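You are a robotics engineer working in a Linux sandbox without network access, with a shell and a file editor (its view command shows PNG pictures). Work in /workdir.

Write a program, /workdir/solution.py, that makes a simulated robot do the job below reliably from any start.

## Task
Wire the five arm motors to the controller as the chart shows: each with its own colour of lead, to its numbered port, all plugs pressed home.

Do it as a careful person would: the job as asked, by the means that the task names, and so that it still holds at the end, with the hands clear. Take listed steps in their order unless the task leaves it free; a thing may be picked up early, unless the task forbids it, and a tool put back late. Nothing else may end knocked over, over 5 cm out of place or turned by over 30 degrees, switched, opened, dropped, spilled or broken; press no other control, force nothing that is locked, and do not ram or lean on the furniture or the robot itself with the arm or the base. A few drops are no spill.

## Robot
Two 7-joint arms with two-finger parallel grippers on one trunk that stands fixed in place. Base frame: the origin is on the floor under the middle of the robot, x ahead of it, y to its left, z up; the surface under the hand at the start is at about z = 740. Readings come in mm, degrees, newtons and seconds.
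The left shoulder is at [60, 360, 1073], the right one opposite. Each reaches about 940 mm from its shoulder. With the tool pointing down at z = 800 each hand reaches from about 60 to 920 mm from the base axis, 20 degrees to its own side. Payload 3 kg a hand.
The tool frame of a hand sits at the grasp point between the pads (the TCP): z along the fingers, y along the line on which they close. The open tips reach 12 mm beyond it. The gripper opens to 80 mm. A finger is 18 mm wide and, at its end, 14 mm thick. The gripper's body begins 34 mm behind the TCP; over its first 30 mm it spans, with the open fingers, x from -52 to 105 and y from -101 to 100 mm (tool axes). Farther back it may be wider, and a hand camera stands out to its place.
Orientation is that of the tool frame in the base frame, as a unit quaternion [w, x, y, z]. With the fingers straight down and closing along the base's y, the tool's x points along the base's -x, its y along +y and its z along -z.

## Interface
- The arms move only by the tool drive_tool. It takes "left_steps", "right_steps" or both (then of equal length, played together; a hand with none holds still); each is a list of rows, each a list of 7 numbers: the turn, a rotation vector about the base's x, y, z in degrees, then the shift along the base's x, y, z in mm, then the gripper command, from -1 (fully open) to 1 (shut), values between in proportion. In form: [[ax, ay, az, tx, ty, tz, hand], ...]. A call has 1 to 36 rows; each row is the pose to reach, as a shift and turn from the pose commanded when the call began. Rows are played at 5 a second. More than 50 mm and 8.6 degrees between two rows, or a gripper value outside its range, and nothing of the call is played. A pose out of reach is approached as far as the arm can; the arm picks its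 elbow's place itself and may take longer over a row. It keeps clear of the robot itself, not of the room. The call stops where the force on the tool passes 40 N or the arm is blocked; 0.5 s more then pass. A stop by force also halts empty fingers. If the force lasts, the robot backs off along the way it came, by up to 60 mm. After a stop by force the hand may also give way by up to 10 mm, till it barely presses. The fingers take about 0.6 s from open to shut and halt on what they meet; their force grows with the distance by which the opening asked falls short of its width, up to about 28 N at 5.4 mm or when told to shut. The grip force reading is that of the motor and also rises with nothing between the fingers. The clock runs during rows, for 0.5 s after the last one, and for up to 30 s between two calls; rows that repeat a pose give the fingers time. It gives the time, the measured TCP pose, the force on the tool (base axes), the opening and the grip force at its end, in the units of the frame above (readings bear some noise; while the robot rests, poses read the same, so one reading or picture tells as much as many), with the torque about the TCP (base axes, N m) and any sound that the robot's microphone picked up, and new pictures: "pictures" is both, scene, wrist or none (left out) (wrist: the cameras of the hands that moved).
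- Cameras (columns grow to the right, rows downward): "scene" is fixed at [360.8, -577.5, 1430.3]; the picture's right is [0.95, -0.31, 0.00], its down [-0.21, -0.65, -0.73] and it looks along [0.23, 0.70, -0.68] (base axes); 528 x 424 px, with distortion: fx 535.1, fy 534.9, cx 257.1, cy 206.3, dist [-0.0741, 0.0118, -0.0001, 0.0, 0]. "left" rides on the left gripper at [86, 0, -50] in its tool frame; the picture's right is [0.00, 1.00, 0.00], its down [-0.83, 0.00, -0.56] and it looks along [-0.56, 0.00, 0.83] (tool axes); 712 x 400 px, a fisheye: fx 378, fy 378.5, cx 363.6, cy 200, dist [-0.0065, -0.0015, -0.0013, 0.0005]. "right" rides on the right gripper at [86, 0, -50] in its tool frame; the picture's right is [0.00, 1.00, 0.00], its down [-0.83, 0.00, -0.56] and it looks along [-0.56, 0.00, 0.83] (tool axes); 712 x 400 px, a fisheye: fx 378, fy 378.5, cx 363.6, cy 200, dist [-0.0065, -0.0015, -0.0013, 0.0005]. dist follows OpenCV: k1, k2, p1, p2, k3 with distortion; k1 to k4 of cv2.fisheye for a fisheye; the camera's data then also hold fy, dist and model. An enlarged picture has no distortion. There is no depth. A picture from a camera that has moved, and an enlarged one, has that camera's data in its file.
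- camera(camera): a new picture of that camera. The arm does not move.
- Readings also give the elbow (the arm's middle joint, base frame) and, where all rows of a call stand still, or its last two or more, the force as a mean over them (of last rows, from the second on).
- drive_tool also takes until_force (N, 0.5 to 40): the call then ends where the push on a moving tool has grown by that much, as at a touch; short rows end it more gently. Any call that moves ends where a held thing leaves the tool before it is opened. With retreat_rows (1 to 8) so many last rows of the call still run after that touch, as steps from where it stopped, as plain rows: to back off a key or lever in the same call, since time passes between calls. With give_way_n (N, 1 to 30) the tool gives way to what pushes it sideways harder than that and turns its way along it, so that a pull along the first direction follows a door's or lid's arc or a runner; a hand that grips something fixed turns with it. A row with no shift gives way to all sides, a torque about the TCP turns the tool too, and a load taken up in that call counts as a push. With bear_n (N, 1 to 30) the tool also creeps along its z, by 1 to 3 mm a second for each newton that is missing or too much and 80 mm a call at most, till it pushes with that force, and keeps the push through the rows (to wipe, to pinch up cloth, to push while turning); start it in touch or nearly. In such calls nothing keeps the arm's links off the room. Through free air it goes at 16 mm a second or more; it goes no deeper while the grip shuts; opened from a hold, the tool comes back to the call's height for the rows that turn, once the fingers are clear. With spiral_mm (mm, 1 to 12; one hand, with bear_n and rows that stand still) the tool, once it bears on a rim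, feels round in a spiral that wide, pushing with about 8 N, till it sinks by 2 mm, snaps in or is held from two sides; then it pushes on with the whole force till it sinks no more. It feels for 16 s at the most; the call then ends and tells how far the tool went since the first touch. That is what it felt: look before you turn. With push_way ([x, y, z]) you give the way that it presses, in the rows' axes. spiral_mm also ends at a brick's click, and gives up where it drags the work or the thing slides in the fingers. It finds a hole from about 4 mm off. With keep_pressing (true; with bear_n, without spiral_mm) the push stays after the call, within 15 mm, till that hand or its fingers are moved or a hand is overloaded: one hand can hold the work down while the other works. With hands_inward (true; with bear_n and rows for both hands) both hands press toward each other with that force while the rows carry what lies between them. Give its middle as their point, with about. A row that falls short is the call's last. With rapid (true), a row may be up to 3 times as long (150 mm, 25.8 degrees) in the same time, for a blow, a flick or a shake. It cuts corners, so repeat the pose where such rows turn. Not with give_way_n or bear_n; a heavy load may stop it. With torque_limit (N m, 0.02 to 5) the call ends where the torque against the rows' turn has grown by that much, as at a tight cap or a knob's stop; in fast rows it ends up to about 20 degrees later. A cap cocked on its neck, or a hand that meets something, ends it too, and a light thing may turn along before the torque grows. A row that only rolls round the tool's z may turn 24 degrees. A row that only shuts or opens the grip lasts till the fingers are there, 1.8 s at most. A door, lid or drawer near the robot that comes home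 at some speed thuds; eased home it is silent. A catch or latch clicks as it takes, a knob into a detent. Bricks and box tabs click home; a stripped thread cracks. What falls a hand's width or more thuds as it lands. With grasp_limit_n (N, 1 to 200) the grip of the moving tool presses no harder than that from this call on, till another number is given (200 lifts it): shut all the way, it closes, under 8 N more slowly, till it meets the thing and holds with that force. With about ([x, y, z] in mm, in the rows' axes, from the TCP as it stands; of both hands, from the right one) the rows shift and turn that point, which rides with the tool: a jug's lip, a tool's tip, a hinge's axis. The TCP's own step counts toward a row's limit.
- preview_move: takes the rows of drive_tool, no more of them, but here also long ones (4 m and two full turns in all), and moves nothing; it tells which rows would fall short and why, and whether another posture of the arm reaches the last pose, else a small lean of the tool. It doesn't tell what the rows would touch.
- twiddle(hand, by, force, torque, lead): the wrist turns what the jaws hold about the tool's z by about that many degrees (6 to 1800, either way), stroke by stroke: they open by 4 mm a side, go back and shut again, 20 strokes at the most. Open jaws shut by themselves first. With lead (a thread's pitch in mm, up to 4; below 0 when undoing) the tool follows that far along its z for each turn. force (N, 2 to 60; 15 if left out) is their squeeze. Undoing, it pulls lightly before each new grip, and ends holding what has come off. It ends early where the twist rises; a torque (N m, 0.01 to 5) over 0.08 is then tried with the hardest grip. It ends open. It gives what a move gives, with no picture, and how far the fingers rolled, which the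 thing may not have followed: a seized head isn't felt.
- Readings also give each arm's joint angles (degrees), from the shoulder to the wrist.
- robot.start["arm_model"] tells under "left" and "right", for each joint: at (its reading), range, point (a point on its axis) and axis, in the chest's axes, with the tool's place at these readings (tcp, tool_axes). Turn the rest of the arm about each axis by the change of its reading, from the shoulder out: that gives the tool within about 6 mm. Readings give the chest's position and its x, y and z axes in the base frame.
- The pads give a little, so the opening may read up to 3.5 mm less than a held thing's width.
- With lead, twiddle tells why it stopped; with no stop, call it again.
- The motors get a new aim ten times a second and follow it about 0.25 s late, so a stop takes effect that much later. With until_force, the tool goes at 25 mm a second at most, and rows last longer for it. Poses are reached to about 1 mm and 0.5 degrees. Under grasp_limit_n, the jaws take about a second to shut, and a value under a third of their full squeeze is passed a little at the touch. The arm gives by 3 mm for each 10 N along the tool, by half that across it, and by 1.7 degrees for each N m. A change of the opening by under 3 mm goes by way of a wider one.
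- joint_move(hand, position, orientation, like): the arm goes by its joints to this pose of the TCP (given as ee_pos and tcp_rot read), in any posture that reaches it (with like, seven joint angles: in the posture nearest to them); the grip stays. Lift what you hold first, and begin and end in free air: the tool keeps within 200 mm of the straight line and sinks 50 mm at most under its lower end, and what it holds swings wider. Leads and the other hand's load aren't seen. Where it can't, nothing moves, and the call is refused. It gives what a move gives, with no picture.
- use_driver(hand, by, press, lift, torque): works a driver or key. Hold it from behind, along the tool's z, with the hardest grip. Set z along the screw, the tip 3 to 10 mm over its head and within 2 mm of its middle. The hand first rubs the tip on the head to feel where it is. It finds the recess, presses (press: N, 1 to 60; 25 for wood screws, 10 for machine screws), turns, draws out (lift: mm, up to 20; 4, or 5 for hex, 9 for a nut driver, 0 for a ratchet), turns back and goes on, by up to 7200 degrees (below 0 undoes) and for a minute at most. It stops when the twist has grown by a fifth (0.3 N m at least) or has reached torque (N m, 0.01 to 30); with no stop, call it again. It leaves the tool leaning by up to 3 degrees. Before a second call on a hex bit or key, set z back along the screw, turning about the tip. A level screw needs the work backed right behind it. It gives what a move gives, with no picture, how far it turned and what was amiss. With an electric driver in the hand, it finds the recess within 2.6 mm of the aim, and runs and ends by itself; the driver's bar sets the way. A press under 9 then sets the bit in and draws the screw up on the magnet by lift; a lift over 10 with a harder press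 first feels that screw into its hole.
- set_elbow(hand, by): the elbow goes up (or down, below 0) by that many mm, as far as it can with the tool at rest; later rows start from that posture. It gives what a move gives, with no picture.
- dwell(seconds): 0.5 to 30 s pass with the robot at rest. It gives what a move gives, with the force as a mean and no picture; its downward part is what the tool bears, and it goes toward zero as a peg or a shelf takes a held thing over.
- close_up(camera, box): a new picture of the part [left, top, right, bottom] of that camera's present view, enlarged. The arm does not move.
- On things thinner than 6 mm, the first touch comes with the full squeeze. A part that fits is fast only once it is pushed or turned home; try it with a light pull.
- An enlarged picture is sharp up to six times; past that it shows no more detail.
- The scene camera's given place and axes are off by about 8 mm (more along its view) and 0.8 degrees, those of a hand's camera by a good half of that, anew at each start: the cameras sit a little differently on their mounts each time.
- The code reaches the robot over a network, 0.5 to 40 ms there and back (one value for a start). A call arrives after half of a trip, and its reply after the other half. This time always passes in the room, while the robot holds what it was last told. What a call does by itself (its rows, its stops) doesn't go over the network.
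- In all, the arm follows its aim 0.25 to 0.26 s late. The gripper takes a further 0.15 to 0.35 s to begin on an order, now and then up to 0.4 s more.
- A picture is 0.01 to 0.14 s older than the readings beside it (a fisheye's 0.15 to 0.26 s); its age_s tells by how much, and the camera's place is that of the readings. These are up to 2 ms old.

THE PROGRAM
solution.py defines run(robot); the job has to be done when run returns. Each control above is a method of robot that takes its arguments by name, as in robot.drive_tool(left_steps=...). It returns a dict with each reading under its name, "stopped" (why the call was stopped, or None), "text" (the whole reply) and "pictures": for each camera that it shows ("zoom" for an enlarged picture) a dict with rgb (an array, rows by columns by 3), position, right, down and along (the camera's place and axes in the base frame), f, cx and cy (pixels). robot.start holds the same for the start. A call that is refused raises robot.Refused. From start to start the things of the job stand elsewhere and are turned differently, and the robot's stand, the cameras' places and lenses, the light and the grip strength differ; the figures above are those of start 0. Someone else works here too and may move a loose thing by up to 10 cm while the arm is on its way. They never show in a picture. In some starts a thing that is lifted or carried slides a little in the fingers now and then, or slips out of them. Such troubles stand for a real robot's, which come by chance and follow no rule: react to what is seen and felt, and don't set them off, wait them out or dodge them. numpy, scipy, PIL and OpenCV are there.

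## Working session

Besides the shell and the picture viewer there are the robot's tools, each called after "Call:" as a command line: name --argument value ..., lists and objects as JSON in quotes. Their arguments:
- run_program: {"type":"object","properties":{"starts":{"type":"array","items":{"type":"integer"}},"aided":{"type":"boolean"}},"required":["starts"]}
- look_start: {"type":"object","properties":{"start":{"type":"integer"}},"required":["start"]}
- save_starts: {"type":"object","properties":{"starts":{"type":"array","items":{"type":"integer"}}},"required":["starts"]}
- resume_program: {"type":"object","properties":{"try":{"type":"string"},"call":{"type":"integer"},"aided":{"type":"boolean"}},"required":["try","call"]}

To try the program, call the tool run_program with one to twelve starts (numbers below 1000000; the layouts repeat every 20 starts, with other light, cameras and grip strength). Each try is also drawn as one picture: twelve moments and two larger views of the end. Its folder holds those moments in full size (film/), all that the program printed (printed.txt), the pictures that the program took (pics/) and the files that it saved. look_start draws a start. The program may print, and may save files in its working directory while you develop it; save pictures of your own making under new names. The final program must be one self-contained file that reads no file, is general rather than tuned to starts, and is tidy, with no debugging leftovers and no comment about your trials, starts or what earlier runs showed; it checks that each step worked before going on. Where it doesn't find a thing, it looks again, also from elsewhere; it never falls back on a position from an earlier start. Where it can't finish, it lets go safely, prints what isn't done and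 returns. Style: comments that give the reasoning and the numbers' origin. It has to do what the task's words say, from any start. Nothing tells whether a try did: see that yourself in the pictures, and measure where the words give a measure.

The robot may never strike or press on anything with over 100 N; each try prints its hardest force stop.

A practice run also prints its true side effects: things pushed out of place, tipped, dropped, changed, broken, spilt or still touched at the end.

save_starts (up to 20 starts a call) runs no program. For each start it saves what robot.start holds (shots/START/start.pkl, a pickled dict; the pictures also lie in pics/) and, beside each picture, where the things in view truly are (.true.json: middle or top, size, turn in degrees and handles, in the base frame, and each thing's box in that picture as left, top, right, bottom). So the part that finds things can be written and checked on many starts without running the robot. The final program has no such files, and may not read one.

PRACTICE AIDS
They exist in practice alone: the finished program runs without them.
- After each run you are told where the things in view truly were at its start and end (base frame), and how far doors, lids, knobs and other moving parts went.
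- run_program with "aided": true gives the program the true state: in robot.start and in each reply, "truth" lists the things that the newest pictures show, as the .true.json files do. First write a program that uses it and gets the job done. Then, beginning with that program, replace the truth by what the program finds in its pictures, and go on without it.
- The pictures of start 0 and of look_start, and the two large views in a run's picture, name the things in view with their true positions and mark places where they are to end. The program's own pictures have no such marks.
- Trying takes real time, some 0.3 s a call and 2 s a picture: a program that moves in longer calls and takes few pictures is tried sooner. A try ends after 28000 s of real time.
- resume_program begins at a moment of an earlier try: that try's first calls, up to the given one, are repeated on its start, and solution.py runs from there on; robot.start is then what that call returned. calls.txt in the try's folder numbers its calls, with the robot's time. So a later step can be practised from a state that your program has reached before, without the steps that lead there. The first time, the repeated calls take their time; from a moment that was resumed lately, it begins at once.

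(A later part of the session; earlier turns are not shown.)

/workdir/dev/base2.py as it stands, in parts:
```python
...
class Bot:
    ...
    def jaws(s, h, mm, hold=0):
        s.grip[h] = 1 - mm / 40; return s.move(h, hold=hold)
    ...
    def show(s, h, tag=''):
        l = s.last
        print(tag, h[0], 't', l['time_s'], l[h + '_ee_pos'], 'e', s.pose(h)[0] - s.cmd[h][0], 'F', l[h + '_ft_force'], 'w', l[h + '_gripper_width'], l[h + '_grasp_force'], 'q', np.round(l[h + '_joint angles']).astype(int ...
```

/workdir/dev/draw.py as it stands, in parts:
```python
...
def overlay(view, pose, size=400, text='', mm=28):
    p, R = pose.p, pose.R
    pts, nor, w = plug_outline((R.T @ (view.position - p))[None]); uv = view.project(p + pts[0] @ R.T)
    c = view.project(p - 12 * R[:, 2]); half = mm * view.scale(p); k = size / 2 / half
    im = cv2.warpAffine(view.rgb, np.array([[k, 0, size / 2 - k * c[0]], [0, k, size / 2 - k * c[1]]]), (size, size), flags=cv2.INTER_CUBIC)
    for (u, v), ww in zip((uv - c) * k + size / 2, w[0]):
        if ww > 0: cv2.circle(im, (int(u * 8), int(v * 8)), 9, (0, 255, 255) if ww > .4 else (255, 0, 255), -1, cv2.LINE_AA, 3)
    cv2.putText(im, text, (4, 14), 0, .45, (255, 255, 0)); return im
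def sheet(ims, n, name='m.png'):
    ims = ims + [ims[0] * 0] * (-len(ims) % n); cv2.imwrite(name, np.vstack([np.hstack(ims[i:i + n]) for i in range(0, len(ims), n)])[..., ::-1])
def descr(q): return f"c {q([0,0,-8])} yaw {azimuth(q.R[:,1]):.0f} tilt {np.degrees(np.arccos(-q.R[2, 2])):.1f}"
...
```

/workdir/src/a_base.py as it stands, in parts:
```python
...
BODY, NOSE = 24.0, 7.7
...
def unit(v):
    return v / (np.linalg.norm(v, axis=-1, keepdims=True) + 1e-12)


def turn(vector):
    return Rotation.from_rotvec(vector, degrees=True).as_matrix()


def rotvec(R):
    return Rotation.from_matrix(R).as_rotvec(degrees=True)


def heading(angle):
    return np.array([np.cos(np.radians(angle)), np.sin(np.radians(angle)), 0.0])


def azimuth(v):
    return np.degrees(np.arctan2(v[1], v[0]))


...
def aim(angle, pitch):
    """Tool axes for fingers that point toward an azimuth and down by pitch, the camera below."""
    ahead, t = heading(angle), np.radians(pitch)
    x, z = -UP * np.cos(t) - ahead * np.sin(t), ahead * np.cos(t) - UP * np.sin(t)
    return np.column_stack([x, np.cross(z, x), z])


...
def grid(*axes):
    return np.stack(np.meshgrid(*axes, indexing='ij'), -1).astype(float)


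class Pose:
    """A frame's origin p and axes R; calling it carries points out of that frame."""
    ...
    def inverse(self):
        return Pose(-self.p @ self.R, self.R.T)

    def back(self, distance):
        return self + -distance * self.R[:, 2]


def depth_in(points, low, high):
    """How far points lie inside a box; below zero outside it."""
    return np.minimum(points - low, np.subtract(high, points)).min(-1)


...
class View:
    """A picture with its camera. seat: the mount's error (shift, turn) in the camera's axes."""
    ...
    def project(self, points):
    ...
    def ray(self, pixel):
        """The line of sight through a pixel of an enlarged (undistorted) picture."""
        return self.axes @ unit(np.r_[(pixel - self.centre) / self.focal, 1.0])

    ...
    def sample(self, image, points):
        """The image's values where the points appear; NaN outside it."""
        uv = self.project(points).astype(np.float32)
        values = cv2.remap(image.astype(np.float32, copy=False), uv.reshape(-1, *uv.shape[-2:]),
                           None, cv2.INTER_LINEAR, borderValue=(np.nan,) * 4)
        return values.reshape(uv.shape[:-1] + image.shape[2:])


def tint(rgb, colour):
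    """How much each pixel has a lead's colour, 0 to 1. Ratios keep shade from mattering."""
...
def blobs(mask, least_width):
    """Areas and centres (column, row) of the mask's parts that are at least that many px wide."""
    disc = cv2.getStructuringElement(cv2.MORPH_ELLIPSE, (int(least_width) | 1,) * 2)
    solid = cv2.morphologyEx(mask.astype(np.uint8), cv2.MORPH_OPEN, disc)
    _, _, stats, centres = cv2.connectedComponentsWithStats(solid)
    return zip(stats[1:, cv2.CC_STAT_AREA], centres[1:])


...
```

```bash
cd /workdir; cat > src/b_plugs.py <<'E'


# ------------------------------------------------------------------------------------- plugs

# Body, nose and the cable's black boot as rounded boxes: middle, half sizes, radius of the edges.
PARTS = (([0, 0, -BODY / 2], [6.2, 8.5, BODY / 2], 2.4),
         ([0, 0, NOSE / 2 - 2], [3.05, 5.5, NOSE / 2 + 2], 0.8),
         ([0, 0, -BODY - 4], [2.9, 2.9, 5.5], 2.9))
MIDDLE = [0, 0, -BODY / 2]


def plug_edges():
    """Places along all edges: the rounding's axis, its direction, both faces, radius, part."""
    rows = []
    for part, (middle, half, radius) in enumerate(PARTS):
        for a, b, c in ((0, 1, 2), (1, 2, 0), (2, 0, 1)):
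            length = half[a] - radius - 0.5
            for sb, sc, t in itertools.product((-1, 1), (-1, 1), np.linspace(-1, 1, int(half[a]))):
                along, one, two = np.eye(3)[[a, b, c]] * [[1], [sb], [sc]]
                core = middle + along * t * length + one * (half[b] - radius) + two * (half[c] - radius)
                if length > 0 and (part != 1 or core[2] > 0.5):
                    rows.append((core, along, one, two, radius, part))
    return [np.array(column) for column in zip(*rows)]


EDGES = plug_edges()


def plug_outline(eyes):
    """Edge points, their normals across the line of sight and their weights, for each eye."""
    core, along, one, two, radius, part = EDGES
    sight = core - eyes[:, None]
    faces = ((sight * one).sum(-1) < 0).astype(int) + ((sight * two).sum(-1) < 0)
    normal = unit(np.cross(along, sight))
    normal *= np.sign((normal * (one + two)).sum(-1) + 1e-9)[..., None]
    points = core + radius[:, None] * np.where((faces == 1)[..., None], normal, unit(one + two))
    # An edge with one face in view is an outline; with two it is a crease, which shows less.
    weight = ((faces == 1) + 0.3 * (faces == 2) * (part < 2)) * np.linalg.norm(
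        np.cross(along, unit(sight)), axis=-1)
    for k, (middle, half, _) in enumerate(PARTS):
        ends = [(np.add(middle, np.multiply(half, end)) - points) / (eyes[:, None] - points + 1e-9)
                for end in (-1, 1)]
        weight *= (part == k) | (np.minimum(*ends).max(-1).clip(0) > np.maximum(*ends).min(-1))
    return points, normal, weight


def fit_plug(view, colour, seeds, slack, jaws=None):
    """(score, pose) of the plug whose edges match the picture best; the score is their share.

    Each seed is drawn to ever nearer edges. slack: how far it is expected to be off, along and
    about the plug's axes. jaws: the tool that holds it, whose pads dent and hide the outline.
    """
    p0, R0 = np.array([seed.p for seed in seeds]), np.array([seed.R for seed in seeds])
    p, R = p0, R0
    image = np.dstack([np.log(view.rgb + np.float32(20)),
                       np.float32(0.7 * (colour != 'white')) * tint(view.rgb, colour)])
    stiff = np.diag(1 / np.r_[slack[:3], np.radians(slack[3:])] ** 2)
    steps = np.linspace(-1, 1, 14)
    between = (steps[1:] + steps[:-1]) / 2
    for reach, rounds, kept in ((4.5, 2, 40), (3, 2, 20), (2, 2, 10), (1.4, 2, 6), (1, 2, 6), (0.7, 3, 1)):
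        blurred = cv2.GaussianBlur(image, (0, 0), max(0.5, 0.08 * reach * view.scale(p[0])))
        for _ in range(rounds):
            points, normal, weight = plug_outline(np.einsum('sji,sj->si', R, view.position - p))
            world, across = p[:, None] + points @ R.transpose(0, 2, 1), normal @ R.transpose(0, 2, 1)
            if jaws:
                inside = jaws.inverse()(world)
                weight *= (depth_in(inside, [-11, -99, -99], [11, 99, 13]) < 0) | (abs(inside[..., 1]) < 7)
            profile = view.sample(blurred, world[:, :, None] + across[:, :, None] * reach * steps[:, None])
            jump = np.nan_to_num(np.linalg.norm(np.diff(profile, axis=2), axis=-1))
            jump = np.maximum(jump - np.median(jump, axis=-1, keepdims=True), 0)
            best = (np.sqrt(jump) * np.exp(-between ** 2)).argmax(-1).clip(1, len(between) - 2)
            a, b, c = (np.take_along_axis(jump, best[..., None] + k, -1)[..., 0] for k in (-1, 0, 1))
            offset = reach * (between[best] + (steps[1] - steps[0]) * (c - a) / (a + b + c + 1e-6))
            clear = weight * (1 - 1 / (1 + ((a + b + c) / 0.08) ** 2))  # grain makes jumps under 8 %
            J = np.concatenate([normal, np.cross(points, normal)], -1)
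            drift = np.c_[np.einsum('sji,sj->si', R, p - p0), np.radians(rotvec(R0.transpose(0, 2, 1) @ R))]
            miss = offset
            for width in (0.6, 0.3, 0.2):
                trust = clear / (1 + (miss / (width * reach)) ** 2) ** 2 / (0.7 * reach) ** 2
                JW = J.transpose(0, 2, 1) * trust[:, None]
                move = np.linalg.solve(JW @ J + stiff,
                                       JW @ offset[..., None] - stiff @ drift[..., None])[..., 0]
                miss = offset - np.einsum('ski,si->sk', J, move)
            p, R = p + np.einsum('sij,sj->si', R, move[:, :3]), R @ turn(np.degrees(move[:, 3:]))
        score = (clear * np.exp(-(miss / (0.3 * reach)) ** 2)).sum(1) / weight.sum(1)
        p, R, p0, R0 = (array[np.argsort(-score)[:kept]] for array in (p, R, p0, R0))
    return score.max(), Pose(p[0], R[0])


def hanging_plug(view, colour, guess, radius):
    """(score, pose) of a plug that hangs within the radius of a guess."""
    scale = view.scale(guess)
    mask = tint(cv2.GaussianBlur(view.rgb, (0, 0), 1), colour) > 0.5
    # A body covers about 430 square mm, which tells roughly how far away a blob is.
    middles = [view.position + view.ray(centre) * view.focal[0] * np.sqrt(430 / area)
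               for area, centre in blobs(mask, 7 * scale)]
    turns = [turn(tilt) @ aim(angle, 90) for angle in range(0, 180, 30)
             for tilt in ([0, 0, 0], [18, 0, 0], [-18, 0, 0], [0, 18, 0], [0, -18, 0])]
    seeds = [Pose(middle, R).back(-BODY / 2) for middle in middles for R in turns
             if np.linalg.norm(middle - guess) < radius]
    return fit_plug(view, colour, seeds, [12, 12, 12, 15, 15, 25]) if seeds else (0, None)


def held_plug(view, colour, tool, last):
    """(score, pose) of a plug between the pads; it can only have slid or turned in their plane."""
    seeds = [tool @ Pose(last.p + [x, 0, z]) @ Pose([0, 0, 0], last.R) @ Pose(MIDDLE, turn([0, tilt, 0]))
             @ Pose(np.negative(MIDDLE))
             for x in (-4, 0, 4) for z in (-4, 0, 4) for tilt in (-15, 0, 15)]
    return fit_plug(view, colour, seeds, [6, 1, 6, 2, 15, 2], tool)


def lying_plugs(view, colour, height, around, radius):
    """[(score, pose)] of that colour's plugs on a surface, best first.

    Laid on the plane through its middle, a body's outline is centred whatever the viewpoint.
    Its direction is the one with the black boot behind and the bright nose ahead.
    """
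    span = np.arange(-radius, radius)
    plane = grid(around[0] + span, around[1] + span, [height + 6])[:, :, 0]
    coloured = tint(view.rgb, colour)
    light = np.log(view.rgb.astype(np.float32) + 10)
    marks = np.dstack([coloured, light.max(-1), light.min(-1)])
    parts = [grid([-5], [-5, 0, 5], [-20, -12, -4]), grid([0], [-17, 17], [-20, -12, -4]),
             grid([-1], [0], [-27, -29, -31]), grid([-1], [-8, 8], [-31, -34]),
             grid([-3], [-3, 0, 3], [3, 5.5])]
    points = np.concatenate([part.reshape(-1, 3) for part in parts]) - MIDDLE
    cuts = np.cumsum([part.size // 3 for part in parts])[:-1]
    turns = np.array([aim(angle, 0) for angle in range(0, 360, 4)])
    shifts = grid(*[np.arange(-4.5, 5, 1.5)] * 2, [0]).reshape(-1, 1, 1, 3)
    found = []
    for area, (j, i) in blobs(view.sample(coloured, plane) > 0.5, 9):
        if not 200 < area < 1300:
            continue
        middle = plane[0, 0] + [i, j, 0]
        values = view.sample(marks, middle + shifts + points @ turns.transpose(0, 2, 1))
        body, flank, boot, beside, nose = (part.mean(2) for part in np.split(values, cuts, 2))
        score = np.nan_to_num(body[..., 0] - flank[..., 0]
                              + 0.5 * np.minimum(np.minimum(beside[..., 1], body[..., 1]) - boot[..., 1], 1.2)
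                              + 0.3 * np.minimum(nose[..., 2] - boot[..., 2], 2))
        weight = np.exp(30 * (score - score.max()))
        weight /= weight.sum()
        middle = middle + weight.sum(1) @ shifts[:, 0, 0]
        R = aim(azimuth(weight.sum(0) @ turns[:, :, 2]), 0)
        if score.max() > 0.3:
            found.append((score.max(), Pose(middle, R).back(-BODY / 2)))
    return sorted(found, key=lambda plug: -plug[0])
E
cat > dev/t4.py <<'E'
for f in ('src/a_base.py','src/b_plugs.py','dev/draw.py'): exec(open(f).read())
S={'left':np.array([.48,1.49,2.0,.09,.17,-.15]),'right':np.array([.6,3.5,-7.5,-.28,.07,.08])}
def L(f): return pickle.load(open('runs/'+f+'.pkl','rb'))
ims=[]
for f in ['008_start0/02hangz','008_start0/03hangz','008_start0/12hangz','008_start0/13hangz','009_start0/02hangz','009_start0/03hangz']:
    r=L(f); v=View(r['pictures']['zoom'],S['right']); t=min([t for t in r['truth'] if t['name']=='red plug'],key=lambda t:t['centre'][2])
    t0=time.process_time(); sc,q=hanging_plug(v,'red',np.array(t['centre'])+[20,-30,20],90)
    print(f,round(sc,2),descr(q),t['centre'],t['yaw'],t.get('tilt'),round(time.process_time()-t0,2)); ims.append(overlay(v,q,text=f))
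A=np.array([[0, 1, 0], [-.826, 0, -.563], [-.563, 0, .826]]).T
def grip(pitch,behind): return Pose([0,0,-behind],aim(0,90).T@aim(0,pitch))
for f,h,g in [('008_start0/04held','right',grip(0,-1)),('009_start0/04held','right',grip(0,-1)),('008_start0/09inC','left',grip(90,23)),('009_start0/07over','left',grip(90,23)),('009_start0/13inC','left',grip(90,23)),('009_start0/15over','left',grip(90,23))]:
    r=L(f); p=r['pictures']['zoom']; v=View(p,S[h]); R=View(p).axes@A.T; tool=Pose(p['position']-R@[86,0,-50],R)
    t=min([t for t in r['truth'] if t['name']=='red plug'],key=lambda t:np.linalg.norm(t['centre']-tool.p))
    t0=time.process_time(); sc,q=held_plug(v,'red',tool,g.inverse()); rel=tool.inverse()@q
    print(f,round(sc,2),descr(q),t['centre'],t['yaw'],t.get('tilt'),rel.p,rotvec(rel.R),round(time.process_time()-t0,2)); ims.append(overlay(v,q,text=f))
sheet(ims,4)
E
python3 dev/t4.py
```

```text
008_start0/02hangz 0.67 c [430.   18.1 877.6] yaw 150 tilt 5.9 [431.0, 19.0, 878.0] 153.0 7 0.56
008_start0/03hangz 0.41 c [434.6  26.  890.6] yaw -172 tilt 8.5 [431.0, 19.0, 878.0] 153.0 7 0.36
008_start0/12hangz 0.75 c [439.4  -1.8 875.7] yaw 114 tilt 19.5 [440.0, 1.0, 878.0] -62.0 20 0.26
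008_start0/13hangz 0.75 c [440.3  -0.7 877.3] yaw 114 tilt 23.8 [440.0, 1.0, 878.0] -62.0 20 0.25
009_start0/02hangz 0.72 c [446.8   2.9 874.8] yaw 170 tilt 21.0 [447.0, 5.0, 877.0] -13.0 19 0.27
009_start0/03hangz 0.72 c [447.7   4.4 875.4] yaw 166 tilt 22.0 [447.0, 5.0, 877.0] -13.0 19 0.25
008_start0/04held 0.74 c [430.3  17.3 877.7] yaw 153 tilt 1.7 [431.0, 18.0, 879.0] 153.0 2 [-0.8 -0.2  0.8] [-0.  90.8 -0. ] 0.2
009_start0/04held 0.72 c [447.    3.8 874.5] yaw 167 tilt 19.9 [448.0, 5.0, 876.0] -14.0 19 [1.4 0.1 4.3] [-0.6 70.2  0.6] 0.22
008_start0/09inC 0.52 c [419.3   3.4 954.8] yaw -0 tilt 28.8 [420.0, 5.0, 955.0] -180.0 37 [-0.7 -0.  23.6] [-0.4  6.2  0.1] 0.21
009_start0/07over 0.58 c [690.9 101.9 817.9] yaw 90 tilt 2.1 [691.0, 102.0, 819.0] -90.0 2 [-1.5  0.2 23.8] [-0.4 -1.2  0.1] 0.22
009_start0/13inC 0.8 c [543.8  38.  884.2] yaw 145 tilt 16.0 [544.0, 38.0, 884.0] -36.0 16 [-3.   0.2 24.7] [ -0.5 -19.1   0.3] 0.21
009_start0/15over 0.6 c [582.1 163.1 814.1] yaw 90 tilt 18.3 [581.0, 164.0, 816.0] -90.0 19 [-4.6  0.3 26.3] [  0.2 -18.2   0.2] 0.21
```

View /workdir/m.png

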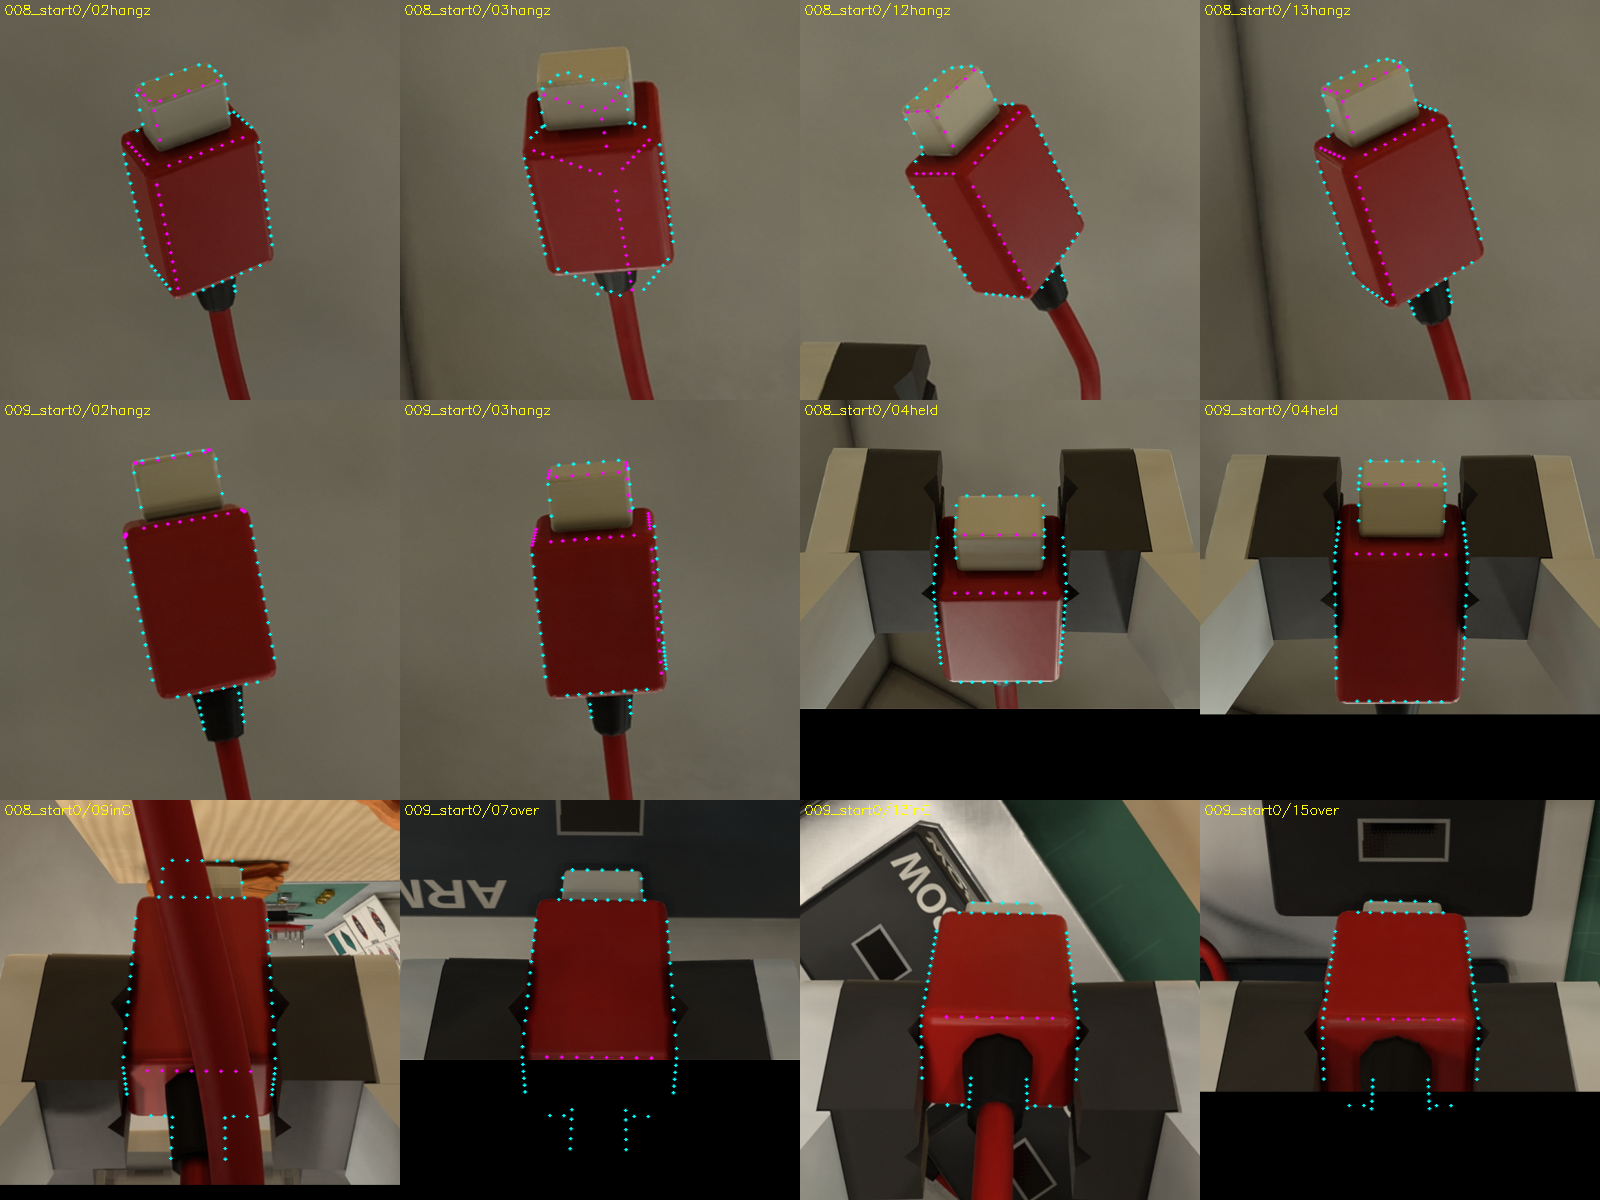

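Call:
run_program --starts '[0]' --aided true

```text
start 0: the program ran to its end; ended at 79 s after 45 calls; force stops 0; side effects: white motor lead a is still touched; white motor lead is still touched; picture: runs/011_start0/film.png
truly, at the start (base frame, mm): red motor lead middle [683.0, 361.0, 743.0]; red plug middle [641.0, 288.0, 746.0], turned -14.0 degrees; red plug middle [684.0, 277.0, 746.0], turned -15.0 degrees; yellow motor lead middle [700.0, -257.0, 743.0]; yellow plug middle [644.0, -192.0, 746.0], turned 26.0 degrees; yellow plug middle [684.0, -173.0, 746.0], turned 26.0 degrees; green motor lead middle [502.0, 362.0, 743.0]; green plug middle [510.0, 278.0, 746.0], turned 21.0 degrees; green plug middle [551.0, 293.0, 746.0], turned 20.0 degrees; blue motor lead middle [529.0, -159.0, 743.0]; blue plug middle [465.0, -104.0, 746.0], turned 35.0 degrees; blue plug middle [501.0, -79.0, 746.0], turned 35.0 degrees; white motor lead middle [779.0, 315.0, 743.0]; white plug middle [777.0, 230.0, 746.0], turned 14.0 degrees; white plug middle [820.0, 241.0, 746.0], turned 14.0 degrees; wiring chart middle [859.0, -21.0, 873.0], turned -90.0 degrees
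truly, at the end (base frame, mm): red motor lead middle [679.0, 363.0, 743.0]; red plug middle [641.0, 288.0, 746.0], turned -14.0 degrees; red plug middle [683.0, 279.0, 746.0], turned -9.0 degrees; yellow motor lead middle [700.0, -257.0, 743.0]; yellow plug middle [644.0, -192.0, 746.0], turned 26.0 degrees; yellow plug middle [684.0, -173.0, 746.0], turned 26.0 degrees; green motor lead middle [502.0, 362.0, 743.0]; green plug middle [510.0, 278.0, 746.0], turned 21.0 degrees; green plug middle [551.0, 293.0, 746.0], turned 20.0 degrees; blue motor lead middle [529.0, -159.0, 743.0]; blue plug middle [465.0, -104.0, 746.0], turned 35.0 degrees; blue plug middle [501.0, -79.0, 746.0], turned 35.0 degrees; white motor lead middle [522.0, 34.0, 1177.0]; white plug middle [536.0, -5.0, 1236.0], turned -144.0 degrees; white plug middle [517.0, 22.0, 1042.0], turned 79.0 degrees; wiring chart middle [859.0, -21.0, 873.0], turned -90.0 degrees
  calibrated (array([580.7,  39.8, 789.9]), np.float64(-0.01), {'left': array([ 0.5,  1.5,  1.8,  0. ,  0.2, -0.1]), 'right': array([ 0.6,  3.7, -7.4, -0.3,  0.1, -0. ])}) from [580.  36. 790.] in 11.6s
  chart [768.5 -22.9 739.9] WAr2 SHy4 ELg1 WRb5 GRw3
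  ASSISTED hang #22 0.30 c [426.4   0.1 939.7] yaw 32 tilt 10
  ASSISTED hang #24 0.30 c [458.5   5.8 930.2] yaw -2 tilt 6
  ASSISTED held #33
  ASSISTED hang #40 0.36 c [ 493.7   31.2 1063.2] yaw -37 tilt 21
Traceback (most recent call last):
  File "solution.py", line 1031, in run
    try: _run(_Robot(robot))
         ~~~~^^^^^^^^^^^^^^^
  File "solution.py", line 934, in run
    job.wire(*row)
    ~~~~~~~~^^^^^^
  File "solution.py", line 927, in wire
    self.step(motor, port)
    ~~~~~~~~~^^^^^^^^^^^^^
  File "solution.py", line 1017, in step
    return _step(self, *a)
  File "solution.py", line 920, in step
    self.take(OTHER[holders[0]], 'slant')
    ~~~~~~~~~^^^^^^^^^^^^^^^^^^^^^^^^^^^^
  File "solution.py", line 838, in take
    self.close(hand, kind, plug)
    ~~~~~~~~~~^^^^^^^^^^^^^^^^^^
  File "solution.py", line 759, in close
    raise Trouble(f'the jaws came to {width} mm')
<run_path>.Trouble: the jaws came to 0.0 mm

END #45 t79.1 real 215s cpu 17s {}
```

```bash
cd /workdir; ls runs/011_start0; cut -c1-250 runs/011_start0/log.txt; cat > dev/show.py <<'E'
for f in ('src/a_base.py','src/b_plugs.py','dev/draw.py'): exec(open(f).read())
import sys
def load(f):
    d=pickle.load(open(f,'rb')); d['view']=View(d['picture'],d['seats'][d['hand']]); d['tool']=Pose(*d['tools'][d['hand']]); return d
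if __name__=='__main__':
    ims=[]
    for f in sys.argv[3:]:
        d=load(f); v=d['view']; S=int(sys.argv[2]); im=cv2.resize(v.rgb,(S,S*v.rgb.shape[0]//v.rgb.shape[1]),interpolation=cv2.INTER_AREA).copy(); k=S/v.rgb.shape[1]
        if d.get('fit'):
            p,R=d['fit']; pts,_,w=plug_outline((R.T@(v.position-p))[None])
            for (x,y),ww in zip((v.project(p+pts[0]@R.T)+.5)*k-.5,w[0]):
                if ww>0: cv2.circle(im,(int(x*8),int(y*8)),6,(0,255,255) if ww>.4 else (255,0,255),-1,cv2.LINE_AA,3)
        cv2.putText(im,f[5:8]+' '+f.split('/')[-1][:-4]+f" {d.get('score',0):.2f}",(3,14),0,.45,(255,255,0)); ims.append(im)
    H=max(i.shape[0] for i in ims); sheet([np.pad(i,((0,H-i.shape[0]),(0,0),(0,0))) for i in ims],int(sys.argv[1]))
E
python3 dev/show.py 3 600 runs/011_start0/*_h[ae]*.pkl
```

```text
011_calib_None.pkl
011_chart_None.pkl
013_lying_white.pkl
014_lying_white.pkl
016_lying_white.pkl
022_hang_white.pkl
024_hang_white.pkl
033_held_white.pkl
040_hang_white.pkl
042_hang_white.pkl
calls.txt
film
film.png
log.txt
pics
printed.txt
solution.py
state_11.pkl
state_20.pkl
state_30.pkl
state_38.pkl
 #1 t3.3 n9  l [601.9, 170.3, 938.4] F[-0.1, 0.3, -0.1] w80.3 q[ 10  14  10 121  -3  45  21] r [598.8, -99.7, 940.0] F[0.1, 0.1, 0.7] w80.0 q[ 19  18   7 116  -3  47  28]
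 #4 t6.0 n10  l [490.9, 177.7, 1014.7] F[0.4, -0.4, -0.6] w80.3 q[  1 -18  19 157 -41   9  59] r [488.7, -103.1, 1011.7] F[-0.4, 0.7, 0.6] w80.0 q[ 21 -11   9 148 -54  19  79]
 #9 t10.2 n18  l [636.3, 135.0, 950.4] F[0.7, -0.5, 0.1] w80.3 q[ 37  20 -16 110   8  50 -75] r [632.4, -64.7, 950.2] F[-0.4, 0.4, 0.0] w80.0 q[ 29  24  -2 104   1  52 -62]
  calibrated (array([580.7,  39.8, 789.9]), np.float64(-0.01), {'left': array([ 0.5,  1.5,  1.8,  0. ,  0.2, -0.1]), 'right': array([ 0.6,  3.7, -7.4, -0.3,  0.1, -0. ])}) from [580.  36. 790.] in 11.6s
  chart [768.5 -22.9 739.9] WAr2 SHy4 ELg1 WRb5 GRw3
STEP #11 t10.2 white {'left': None, 'right': None} [] 19:40:51
 #12 t26.0 n10  l [601.4, 339.3, 1078.3] F[-0.3, -0.4, 0.3] w50.0 q[ 26  -1 -24 119  -1  62 -87] r [600.0, -259.0, 1080.1] F[-0.3, 0.6, -0.2] w50.0 q[ 18   0  -8 117   0  63 -80]
  lying #13 [(1.99, 818, 239, -75), (1.77, 776, 229, -77), (1.1, 902, -21, 48), (0.99, 719, -7, 89)] | true [(777.0, 230.0, 746.0, 14.0), (820.0, 241.0, 746.0, 14.0)]
  lying #14 [(1.1, 552, 20, -149)] | true [(777.0, 230.0, 746.0, 14.0), (820.0, 241.0, 746.0, 14.0)]
 #15 t29.7 n13  l [810.1, 275.0, 810.5] F[-0.2, -0.2, 0.2] w32.1 q[  12   55  -13   77   51   51 -104]
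  lying #16 [(1.54, 817, 234, -86), (1.49, 776, 225, 105)] | true [(777.0, 230.0, 746.0, 14.0), (820.0, 241.0, 746.0, 14.0)]
 #17 t31.8 n7  l [815.2, 243.3, 772.6] F[0.1, 0.0, 1.1] w32.1 q[  15   63  -15   66   41   55 -104]
 #18 t33.8 n7 {'until_force': 7} l [817.8, 238.3, 756.7] F[0.4, 0.6, 0.4] w32.1 q[  15   66  -14   63   41   55 -103]
 #19 t34.5 n1  l [817.0, 239.8, 756.6] F[-0.3, -0.2, 0.2] w32.1 q[  14   66  -14   64   41   54 -103]
 #20 t35.8 n1  l [816.9, 239.8, 756.6] F[0.5, 0.0, -0.7] w16.2 q[  14   66  -14   64   41   54 -103]
STEP #20 t35.8 white {'left': 'any', 'right': None} [] 19:41:25
 #21 t42.4 n30  l [450.1, -51.5, 1181.4] F[0.0, -0.7, -0.2] w16.2 q[ 48  -7  -6 115  16  59 -54] r [452.1, -100.5, 925.9] F[-1.0, -0.2, -0.8] w44.2 q[  20   18  -12  145  100   91 -162]
  hang #22 0.00 guess [450.7  -0.  937. ] None | true [428.0, 1.0, 939.0] yaw 31 tilt 12
  ASSISTED hang #22 0.30 c [426.4   0.1 939.7] yaw 32 tilt 10
 #23 t45.4 n11  l [445.6, -58.8, 1173.7] F[0.0, -0.5, -0.1] w16.2 q[ 49  -1  -7 107  21  72 -86] r [450.4, -45.5, 922.5] F[-0.4, 0.2, 0.0] w44.2 q[  24   20   -7  143  106   88 -152]
  hang #24 0.00 guess [452.7  -0.1 936.8] None | true [460.0, 6.0, 930.0] yaw -2 tilt 10
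  ASSISTED hang #24 0.30 c [458.5   5.8 930.2] yaw -2 tilt 6
 #25 t47.7 n8  r [457.6, 7.5, 920.2] F[0.1, 0.6, 0.7] w44.2 q[  27   22   -3  139  115   84 -156]
 #26 t48.5 n1  r [458.1, 4.8, 921.0] F[0.1, 0.2, -0.6] w44.2 q[  27   22   -3  139  115   84 -156]
 #27 t49.2 n1  r [457.6, 6.5, 922.2] F[0.3, -1.0, 0.8] w44.2 q[  27   21   -3  139  114   84 -155]
 #28 t49.9 n1  r [456.8, 5.2, 921.0] F[-0.2, 0.8, 0.4] w44.2 q[  27   22   -3  139  115   84 -156]
 #29 t50.6 n1  r [457.3, 6.2, 921.1] F[-0.1, 0.4, -0.5] w44.2 q[  27   22   -3  139  115   84 -156]
 #30 t52.3 n1  r [457.4, 6.1, 921.0] F[0.0, 0.4, -0.9] w16.4 q[  27   22   -3  139  115   84 -156]
STEP #30 t52.3 white {'left': 'any', 'right': 'side'} [] 19:42:12
 #31 t54.8 n10  l [449.4, 110.3, 1124.9] F[-0.4, 0.1, -0.1] w16.2 q[ 42 -23 -14 137  15  56 -69] r [450.8, 0.8, 986.4] F[-0.5, 0.9, -0.8] w16.4 q[  35    0   -1  140   89   42 -128]
 #32 t56.0 n1  l [449.5, 110.2, 1125.0] F[0.1, 0.0, -0.3] w40.4 q[ 42 -23 -14 137  15  56 -69]
  held #33 0.52 moved [ 0.7  0.9 -1.6] [-0.2 23.3  0.5] c [449.9   6.5 991.7] yaw -0 tilt 58 | true [451.0, 4.0, 996.0] yaw -2 tilt 37
  ASSISTED held #33
 #34 t58.5 n9  l [452.4, 27.6, 1025.0] F[-0.3, 0.2, 0.7] w40.4 q[ 55  -9 -19 141  47  35 -91]
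 #35 t60.6 n8 {'until_force': 7} l [450.6, 14.7, 1005.2] F[0.6, 0.5, 0.7] w40.4 q[ 56  -5 -18 141  52  33 -95]
 #36 t61.4 n1  l [450.9, 15.3, 1007.1] F[-0.3, 0.1, 0.3] w40.4 q[ 56  -6 -18 140  52  34 -94]
 #37 t62.5 n1  l [451.2, 15.3, 1007.2] F[0.7, 0.1, 0.4] w16.4 q[ 56  -6 -18 140  52  34 -94]
 #38 t63.6 n1  r [450.4, 0.9, 986.4] F[-0.1, -0.3, 0.3] w44.6 q[  35    0    0  140   89   42 -128]
STEP #38 t63.6 white {'left': 'rear', 'right': None} [] 19:42:49
 #39 t70.0 n29  l [547.2, 40.1, 1265.3] F[0.1, -0.4, -1.0] w16.4 q[ 24  -8  12 106 -15  62  41] r [416.6, 40.2, 1125.5] F[0.0, 0.2, 0.2] w44.6 q[-24 -53  73 139  25  29  37]
  hang #40 0.00 guess [ 490.7   39.9 1051.9] None | true [494.0, 31.0, 1064.0] yaw -37 tilt 21
  ASSISTED hang #40 0.36 c [ 493.7   31.2 1063.2] yaw -37 tilt 21
 #41 t74.2 n14  l [530.9, 1.7, 1248.3] F[1.1, 0.4, -0.1] w16.4 q[ 19  -9  16 110  12  55 -23] r [476.6, 40.9, 1100.0] F[0.4, 0.0, -0.3] w44.6 q[-40 -36  81 124  21  44  31]
  hang #42 0.69 guess [ 494.9   40.4 1051.1] c [ 491.4   24.  1046.3] yaw -89 tilt 23 | true [494.0, 24.0, 1046.0] yaw -88 tilt 21
 #43 t76.8 n8  r [495.8, 26.1, 1057.0] F[-0.5, -0.5, -0.7] w44.6 q[-48 -35  88 125  21  40  28]
 #44 t77.5 n1  r [496.5, 24.6, 1057.0] F[0.5, 0.1, -0.1] w44.6 q[-48 -35  88 126  21  40  28]
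 #45 t79.1 n1  r [496.3, 25.1, 1057.0] F[0.8, 0.3, 0.1] w0.0 q[-48 -35  88 126  21  40  28]
Traceback (most recent call last):
  File "solution.py", line 1031, in run
    try: _run(_Robot(robot))
         ~~~~^^^^^^^^^^^^^^^
  File "solution.py", line 934, in run
    job.wire(*row)
    ~~~~~~~~^^^^^^
  File "solution.py", line 927, in wire
    self.step(motor, port)
    ~~~~~~~~~^^^^^^^^^^^^^
  File "solution.py", line 1017, in step
    return _step(self, *a)
  File "solution.py", line 920, in step
    self.take(OTHER[holders[0]], 'slant')
    ~~~~~~~~~^^^^^^^^^^^^^^^^^^^^^^^^^^^^
  File "solution.py", line 838, in take
    self.close(hand, kind, plug)
    ~~~~~~~~~~^^^^^^^^^^^^^^^^^^
  File "solution.py", line 759, in close
    raise Trouble(f'the jaws came to {width} mm')
<run_path>.Trouble: the jaws came to 0.0 mm

END #45 t79.1 real 215s cpu 17s {}
```

View /workdir/m.png

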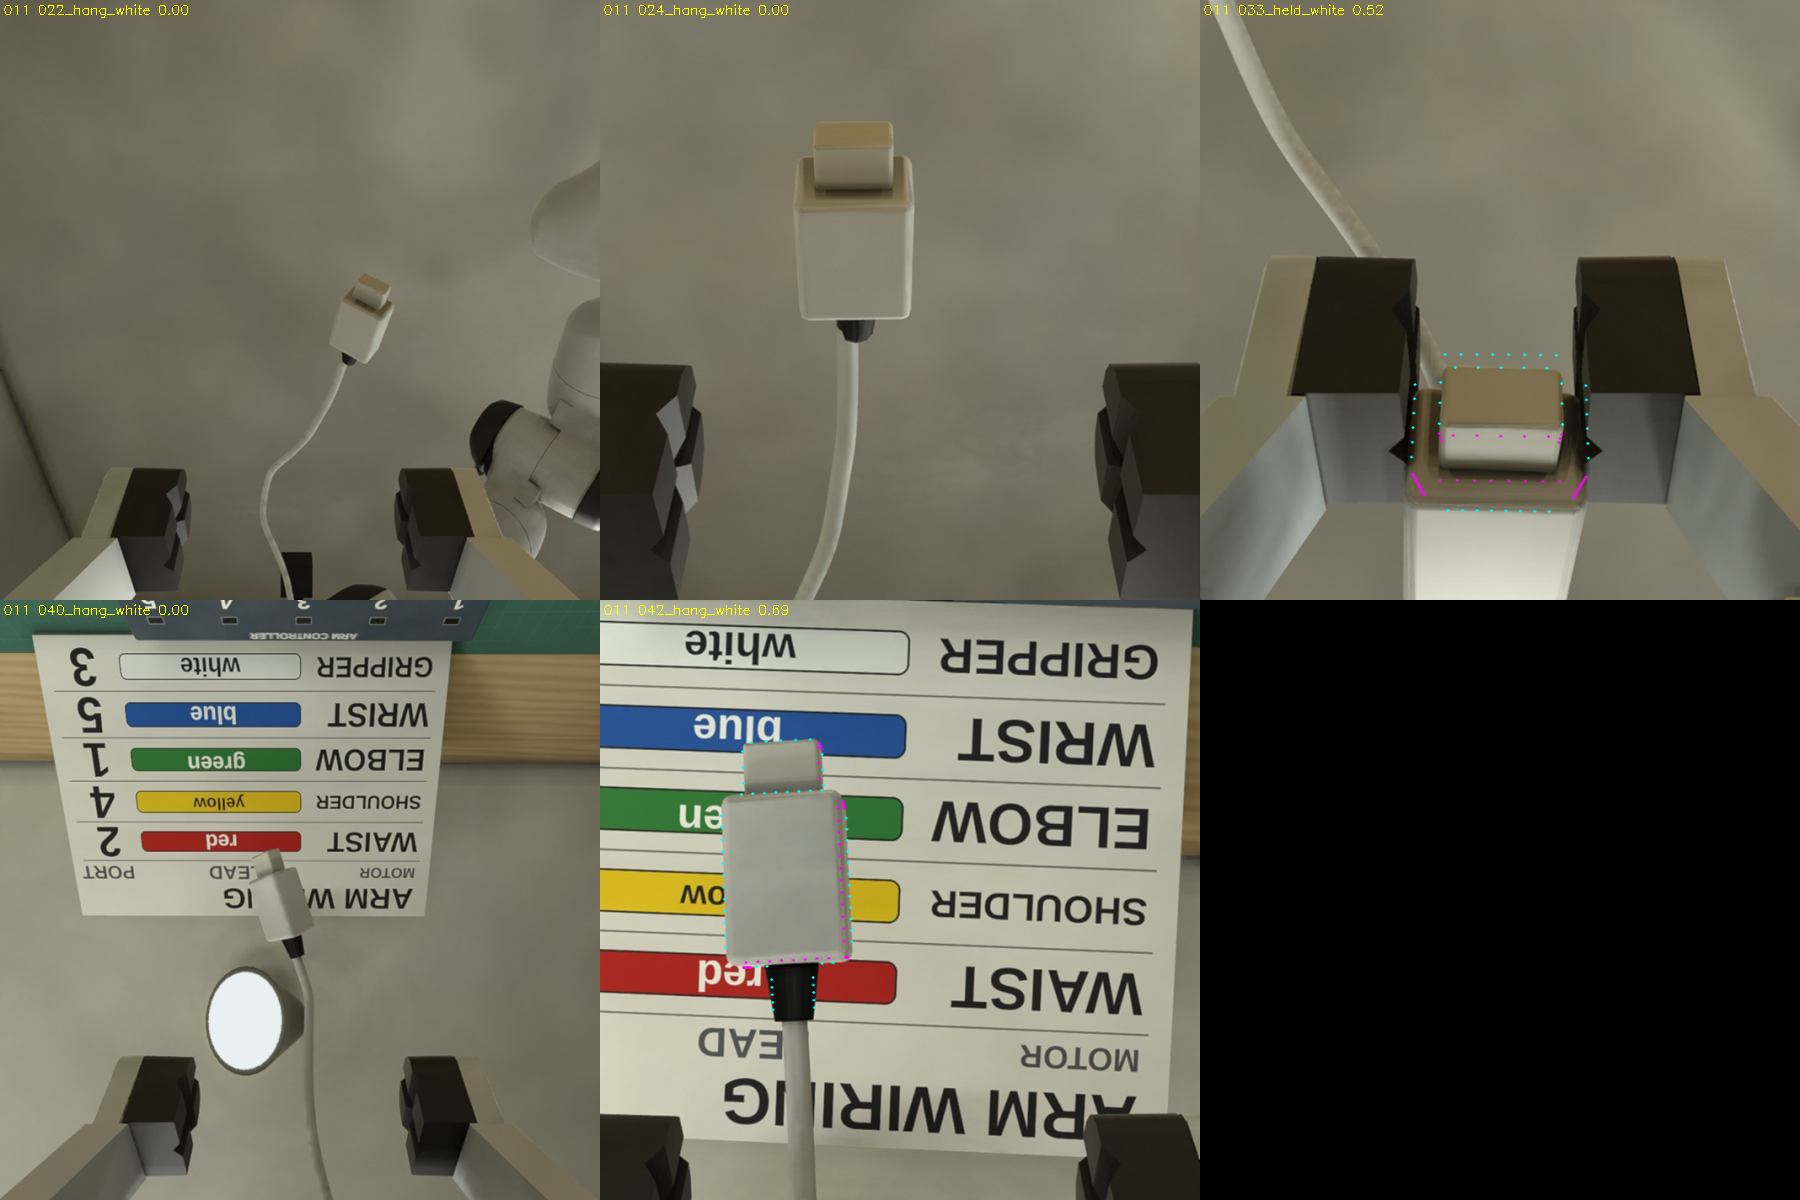

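View /workdir/runs/011_start0/film.png

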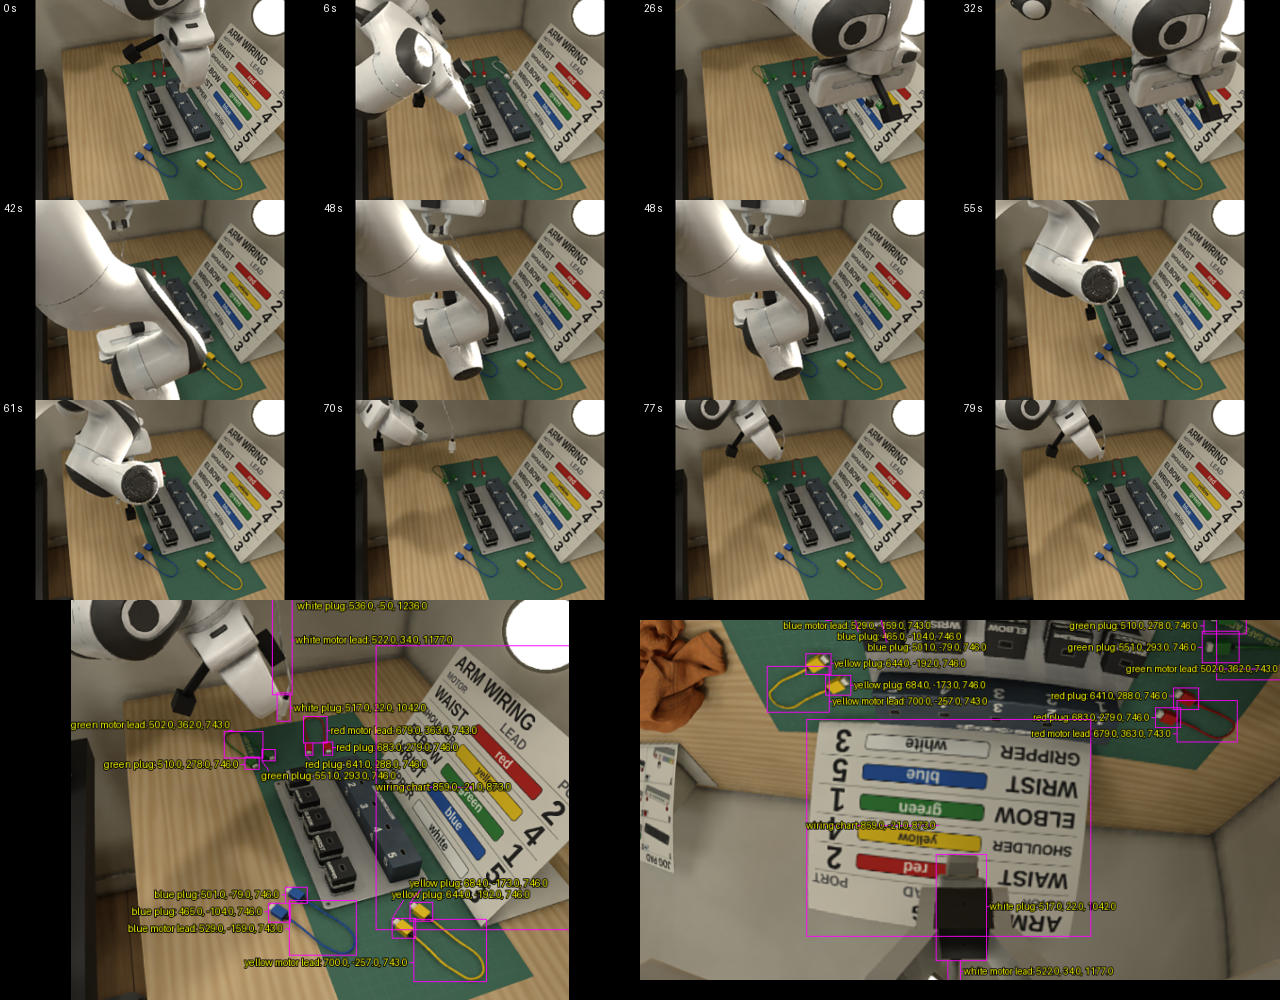

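```bash
cd /workdir; cat > dev/t.py <<'E'
exec(open('dev/show.py').read().split("if __name__")[0])
np.set_printoptions(precision=2)
for f in sorted(glob.glob('runs/011_start0/*hang*')):
    d=load(f); t=min([t for t in d['truth'] if t['name']=='white plug'],key=lambda t:t['centre'][2])
    seeds = [Pose(t['centre'], turn(heading(a) * t.get('tilt', 0)) @ aim(t['yaw'] - 90, 90)).back(-8) for a in range(0, 360, 30)]
    sc, q = fit_plug(d['view'], 'white', seeds, [1, 1, 1, 5, 5, 3]); C=Pose(*d['tools']['left'])
    print(f,round(sc,2),'nose',q.R[:,2],'y',q.R[:,1],'up in plug',q.R[2],'C x',C.R[:,0],'offset',q.p-C.p)
S=np.array([.6,3.5,-7.5,-.28,.07,.08])
for f in ['008_start0/02hangz','008_start0/12hangz','009_start0/02hangz']:
    r=pickle.load(open('runs/'+f+'.pkl','rb')); v=View(r['pictures']['zoom'],S); t=min([t for t in r['truth'] if t['name']=='red plug'],key=lambda t:t['centre'][2])
    sc,q=hanging_plug(v,'red',np.array(t['centre']),90); print(f,'nose',q.R[:,2],'y',q.R[:,1],'up in plug',q.R[2])
E
python3 dev/t.py; ls runs/011_start0/film runs/008_start0/pics | head -50
python3 - <<'E'
import pickle,cv2,numpy as np
ims=[cv2.imread(f) for f in ['/workdir/runs/011_start0/film/'+x for x in sorted(__import__('os').listdir('/workdir/runs/011_start0/film'))] if f.endswith('png')]
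print([i.shape for i in ims])
cv2.imwrite('/workdir/m.png',np.hstack([cv2.resize(i[:220,:330],None,fx=2,fy=2,interpolation=cv2.INTER_CUBIC) for i in ims[9:12]]))
E
```

```text
runs/011_start0/022_hang_white.pkl 0.3 nose [-0.15 -0.08 -0.99] y [-0.84 -0.52  0.17] up in plug [-0.01  0.17 -0.99] C x [-0.    0.94 -0.34] offset [ -24.9    51.01 -249.61]
runs/011_start0/024_hang_white.pkl 0.3 nose [-0.11  0.02 -0.99] y [-0.99  0.03  0.11] up in plug [-0.02  0.11 -0.99] C x [ 0.49  0.8  -0.34] offset [  12.04   64.79 -251.42]
runs/011_start0/040_hang_white.pkl 0.36 nose [-0.17 -0.31 -0.94] y [-0.8   0.6  -0.05] up in plug [ 0.35 -0.05 -0.94] C x [-0.91  0.   -0.42] offset [ -54.93  -11.39 -209.63]
runs/011_start0/042_hang_white.pkl 0.59 nose [-0.3  -0.11 -0.95] y [-0.05  0.99 -0.09] up in plug [ 0.3  -0.09 -0.95] C x [-0.55  0.72 -0.42] offset [ -39.85   21.15 -210.55]
008_start0/02hangz nose [ 0.09 -0.05 -0.99] y [-0.86  0.49 -0.1 ] up in plug [-0.   -0.1  -0.99]
008_start0/12hangz nose [ 0.33  0.06 -0.94] y [-0.4   0.91 -0.09] up in plug [-0.32 -0.09 -0.94]
009_start0/02hangz nose [ 0.16  0.37 -0.92] y [-0.98  0.16 -0.11] up in plug [-0.39 -0.11 -0.92]
runs/008_start0/pics:
000_left.json
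000_left.png
000_right.json
000_right.png
000_scene.json
000_scene.png
014_right.json
014_right.png
024_zoom.json
024_zoom.png
028_zoom.json
028_zoom.png
036_zoom.json
036_zoom.png
038_scene.json
038_scene.png
041_scene.json
041_scene.png
045_zoom.json
045_zoom.png
046_scene.json
046_scene.png
052_scene.json
052_scene.png
055_zoom.json
055_zoom.png
056_zoom.json
056_zoom.png
060_right.json
060_right.png
070_zoom.json
070_zoom.png
073_zoom.json
073_zoom.png
080_zoom.json
080_zoom.png
081_scene.json
081_scene.png

runs/011_start0/film:
00_0s.png
01_6s.png
02_26s.png
03_32s.png
04_42s.png
05_48s.png
06_48s.png
07_55s.png
08_61s.png
[(400, 640, 3), (400, 640, 3), (400, 640, 3), (400, 640, 3), (400, 640, 3), (400, 640, 3), (400, 640, 3), (400, 640, 3), (400, 640, 3), (400, 640, 3), (400, 640, 3), (400, 640, 3)]
```

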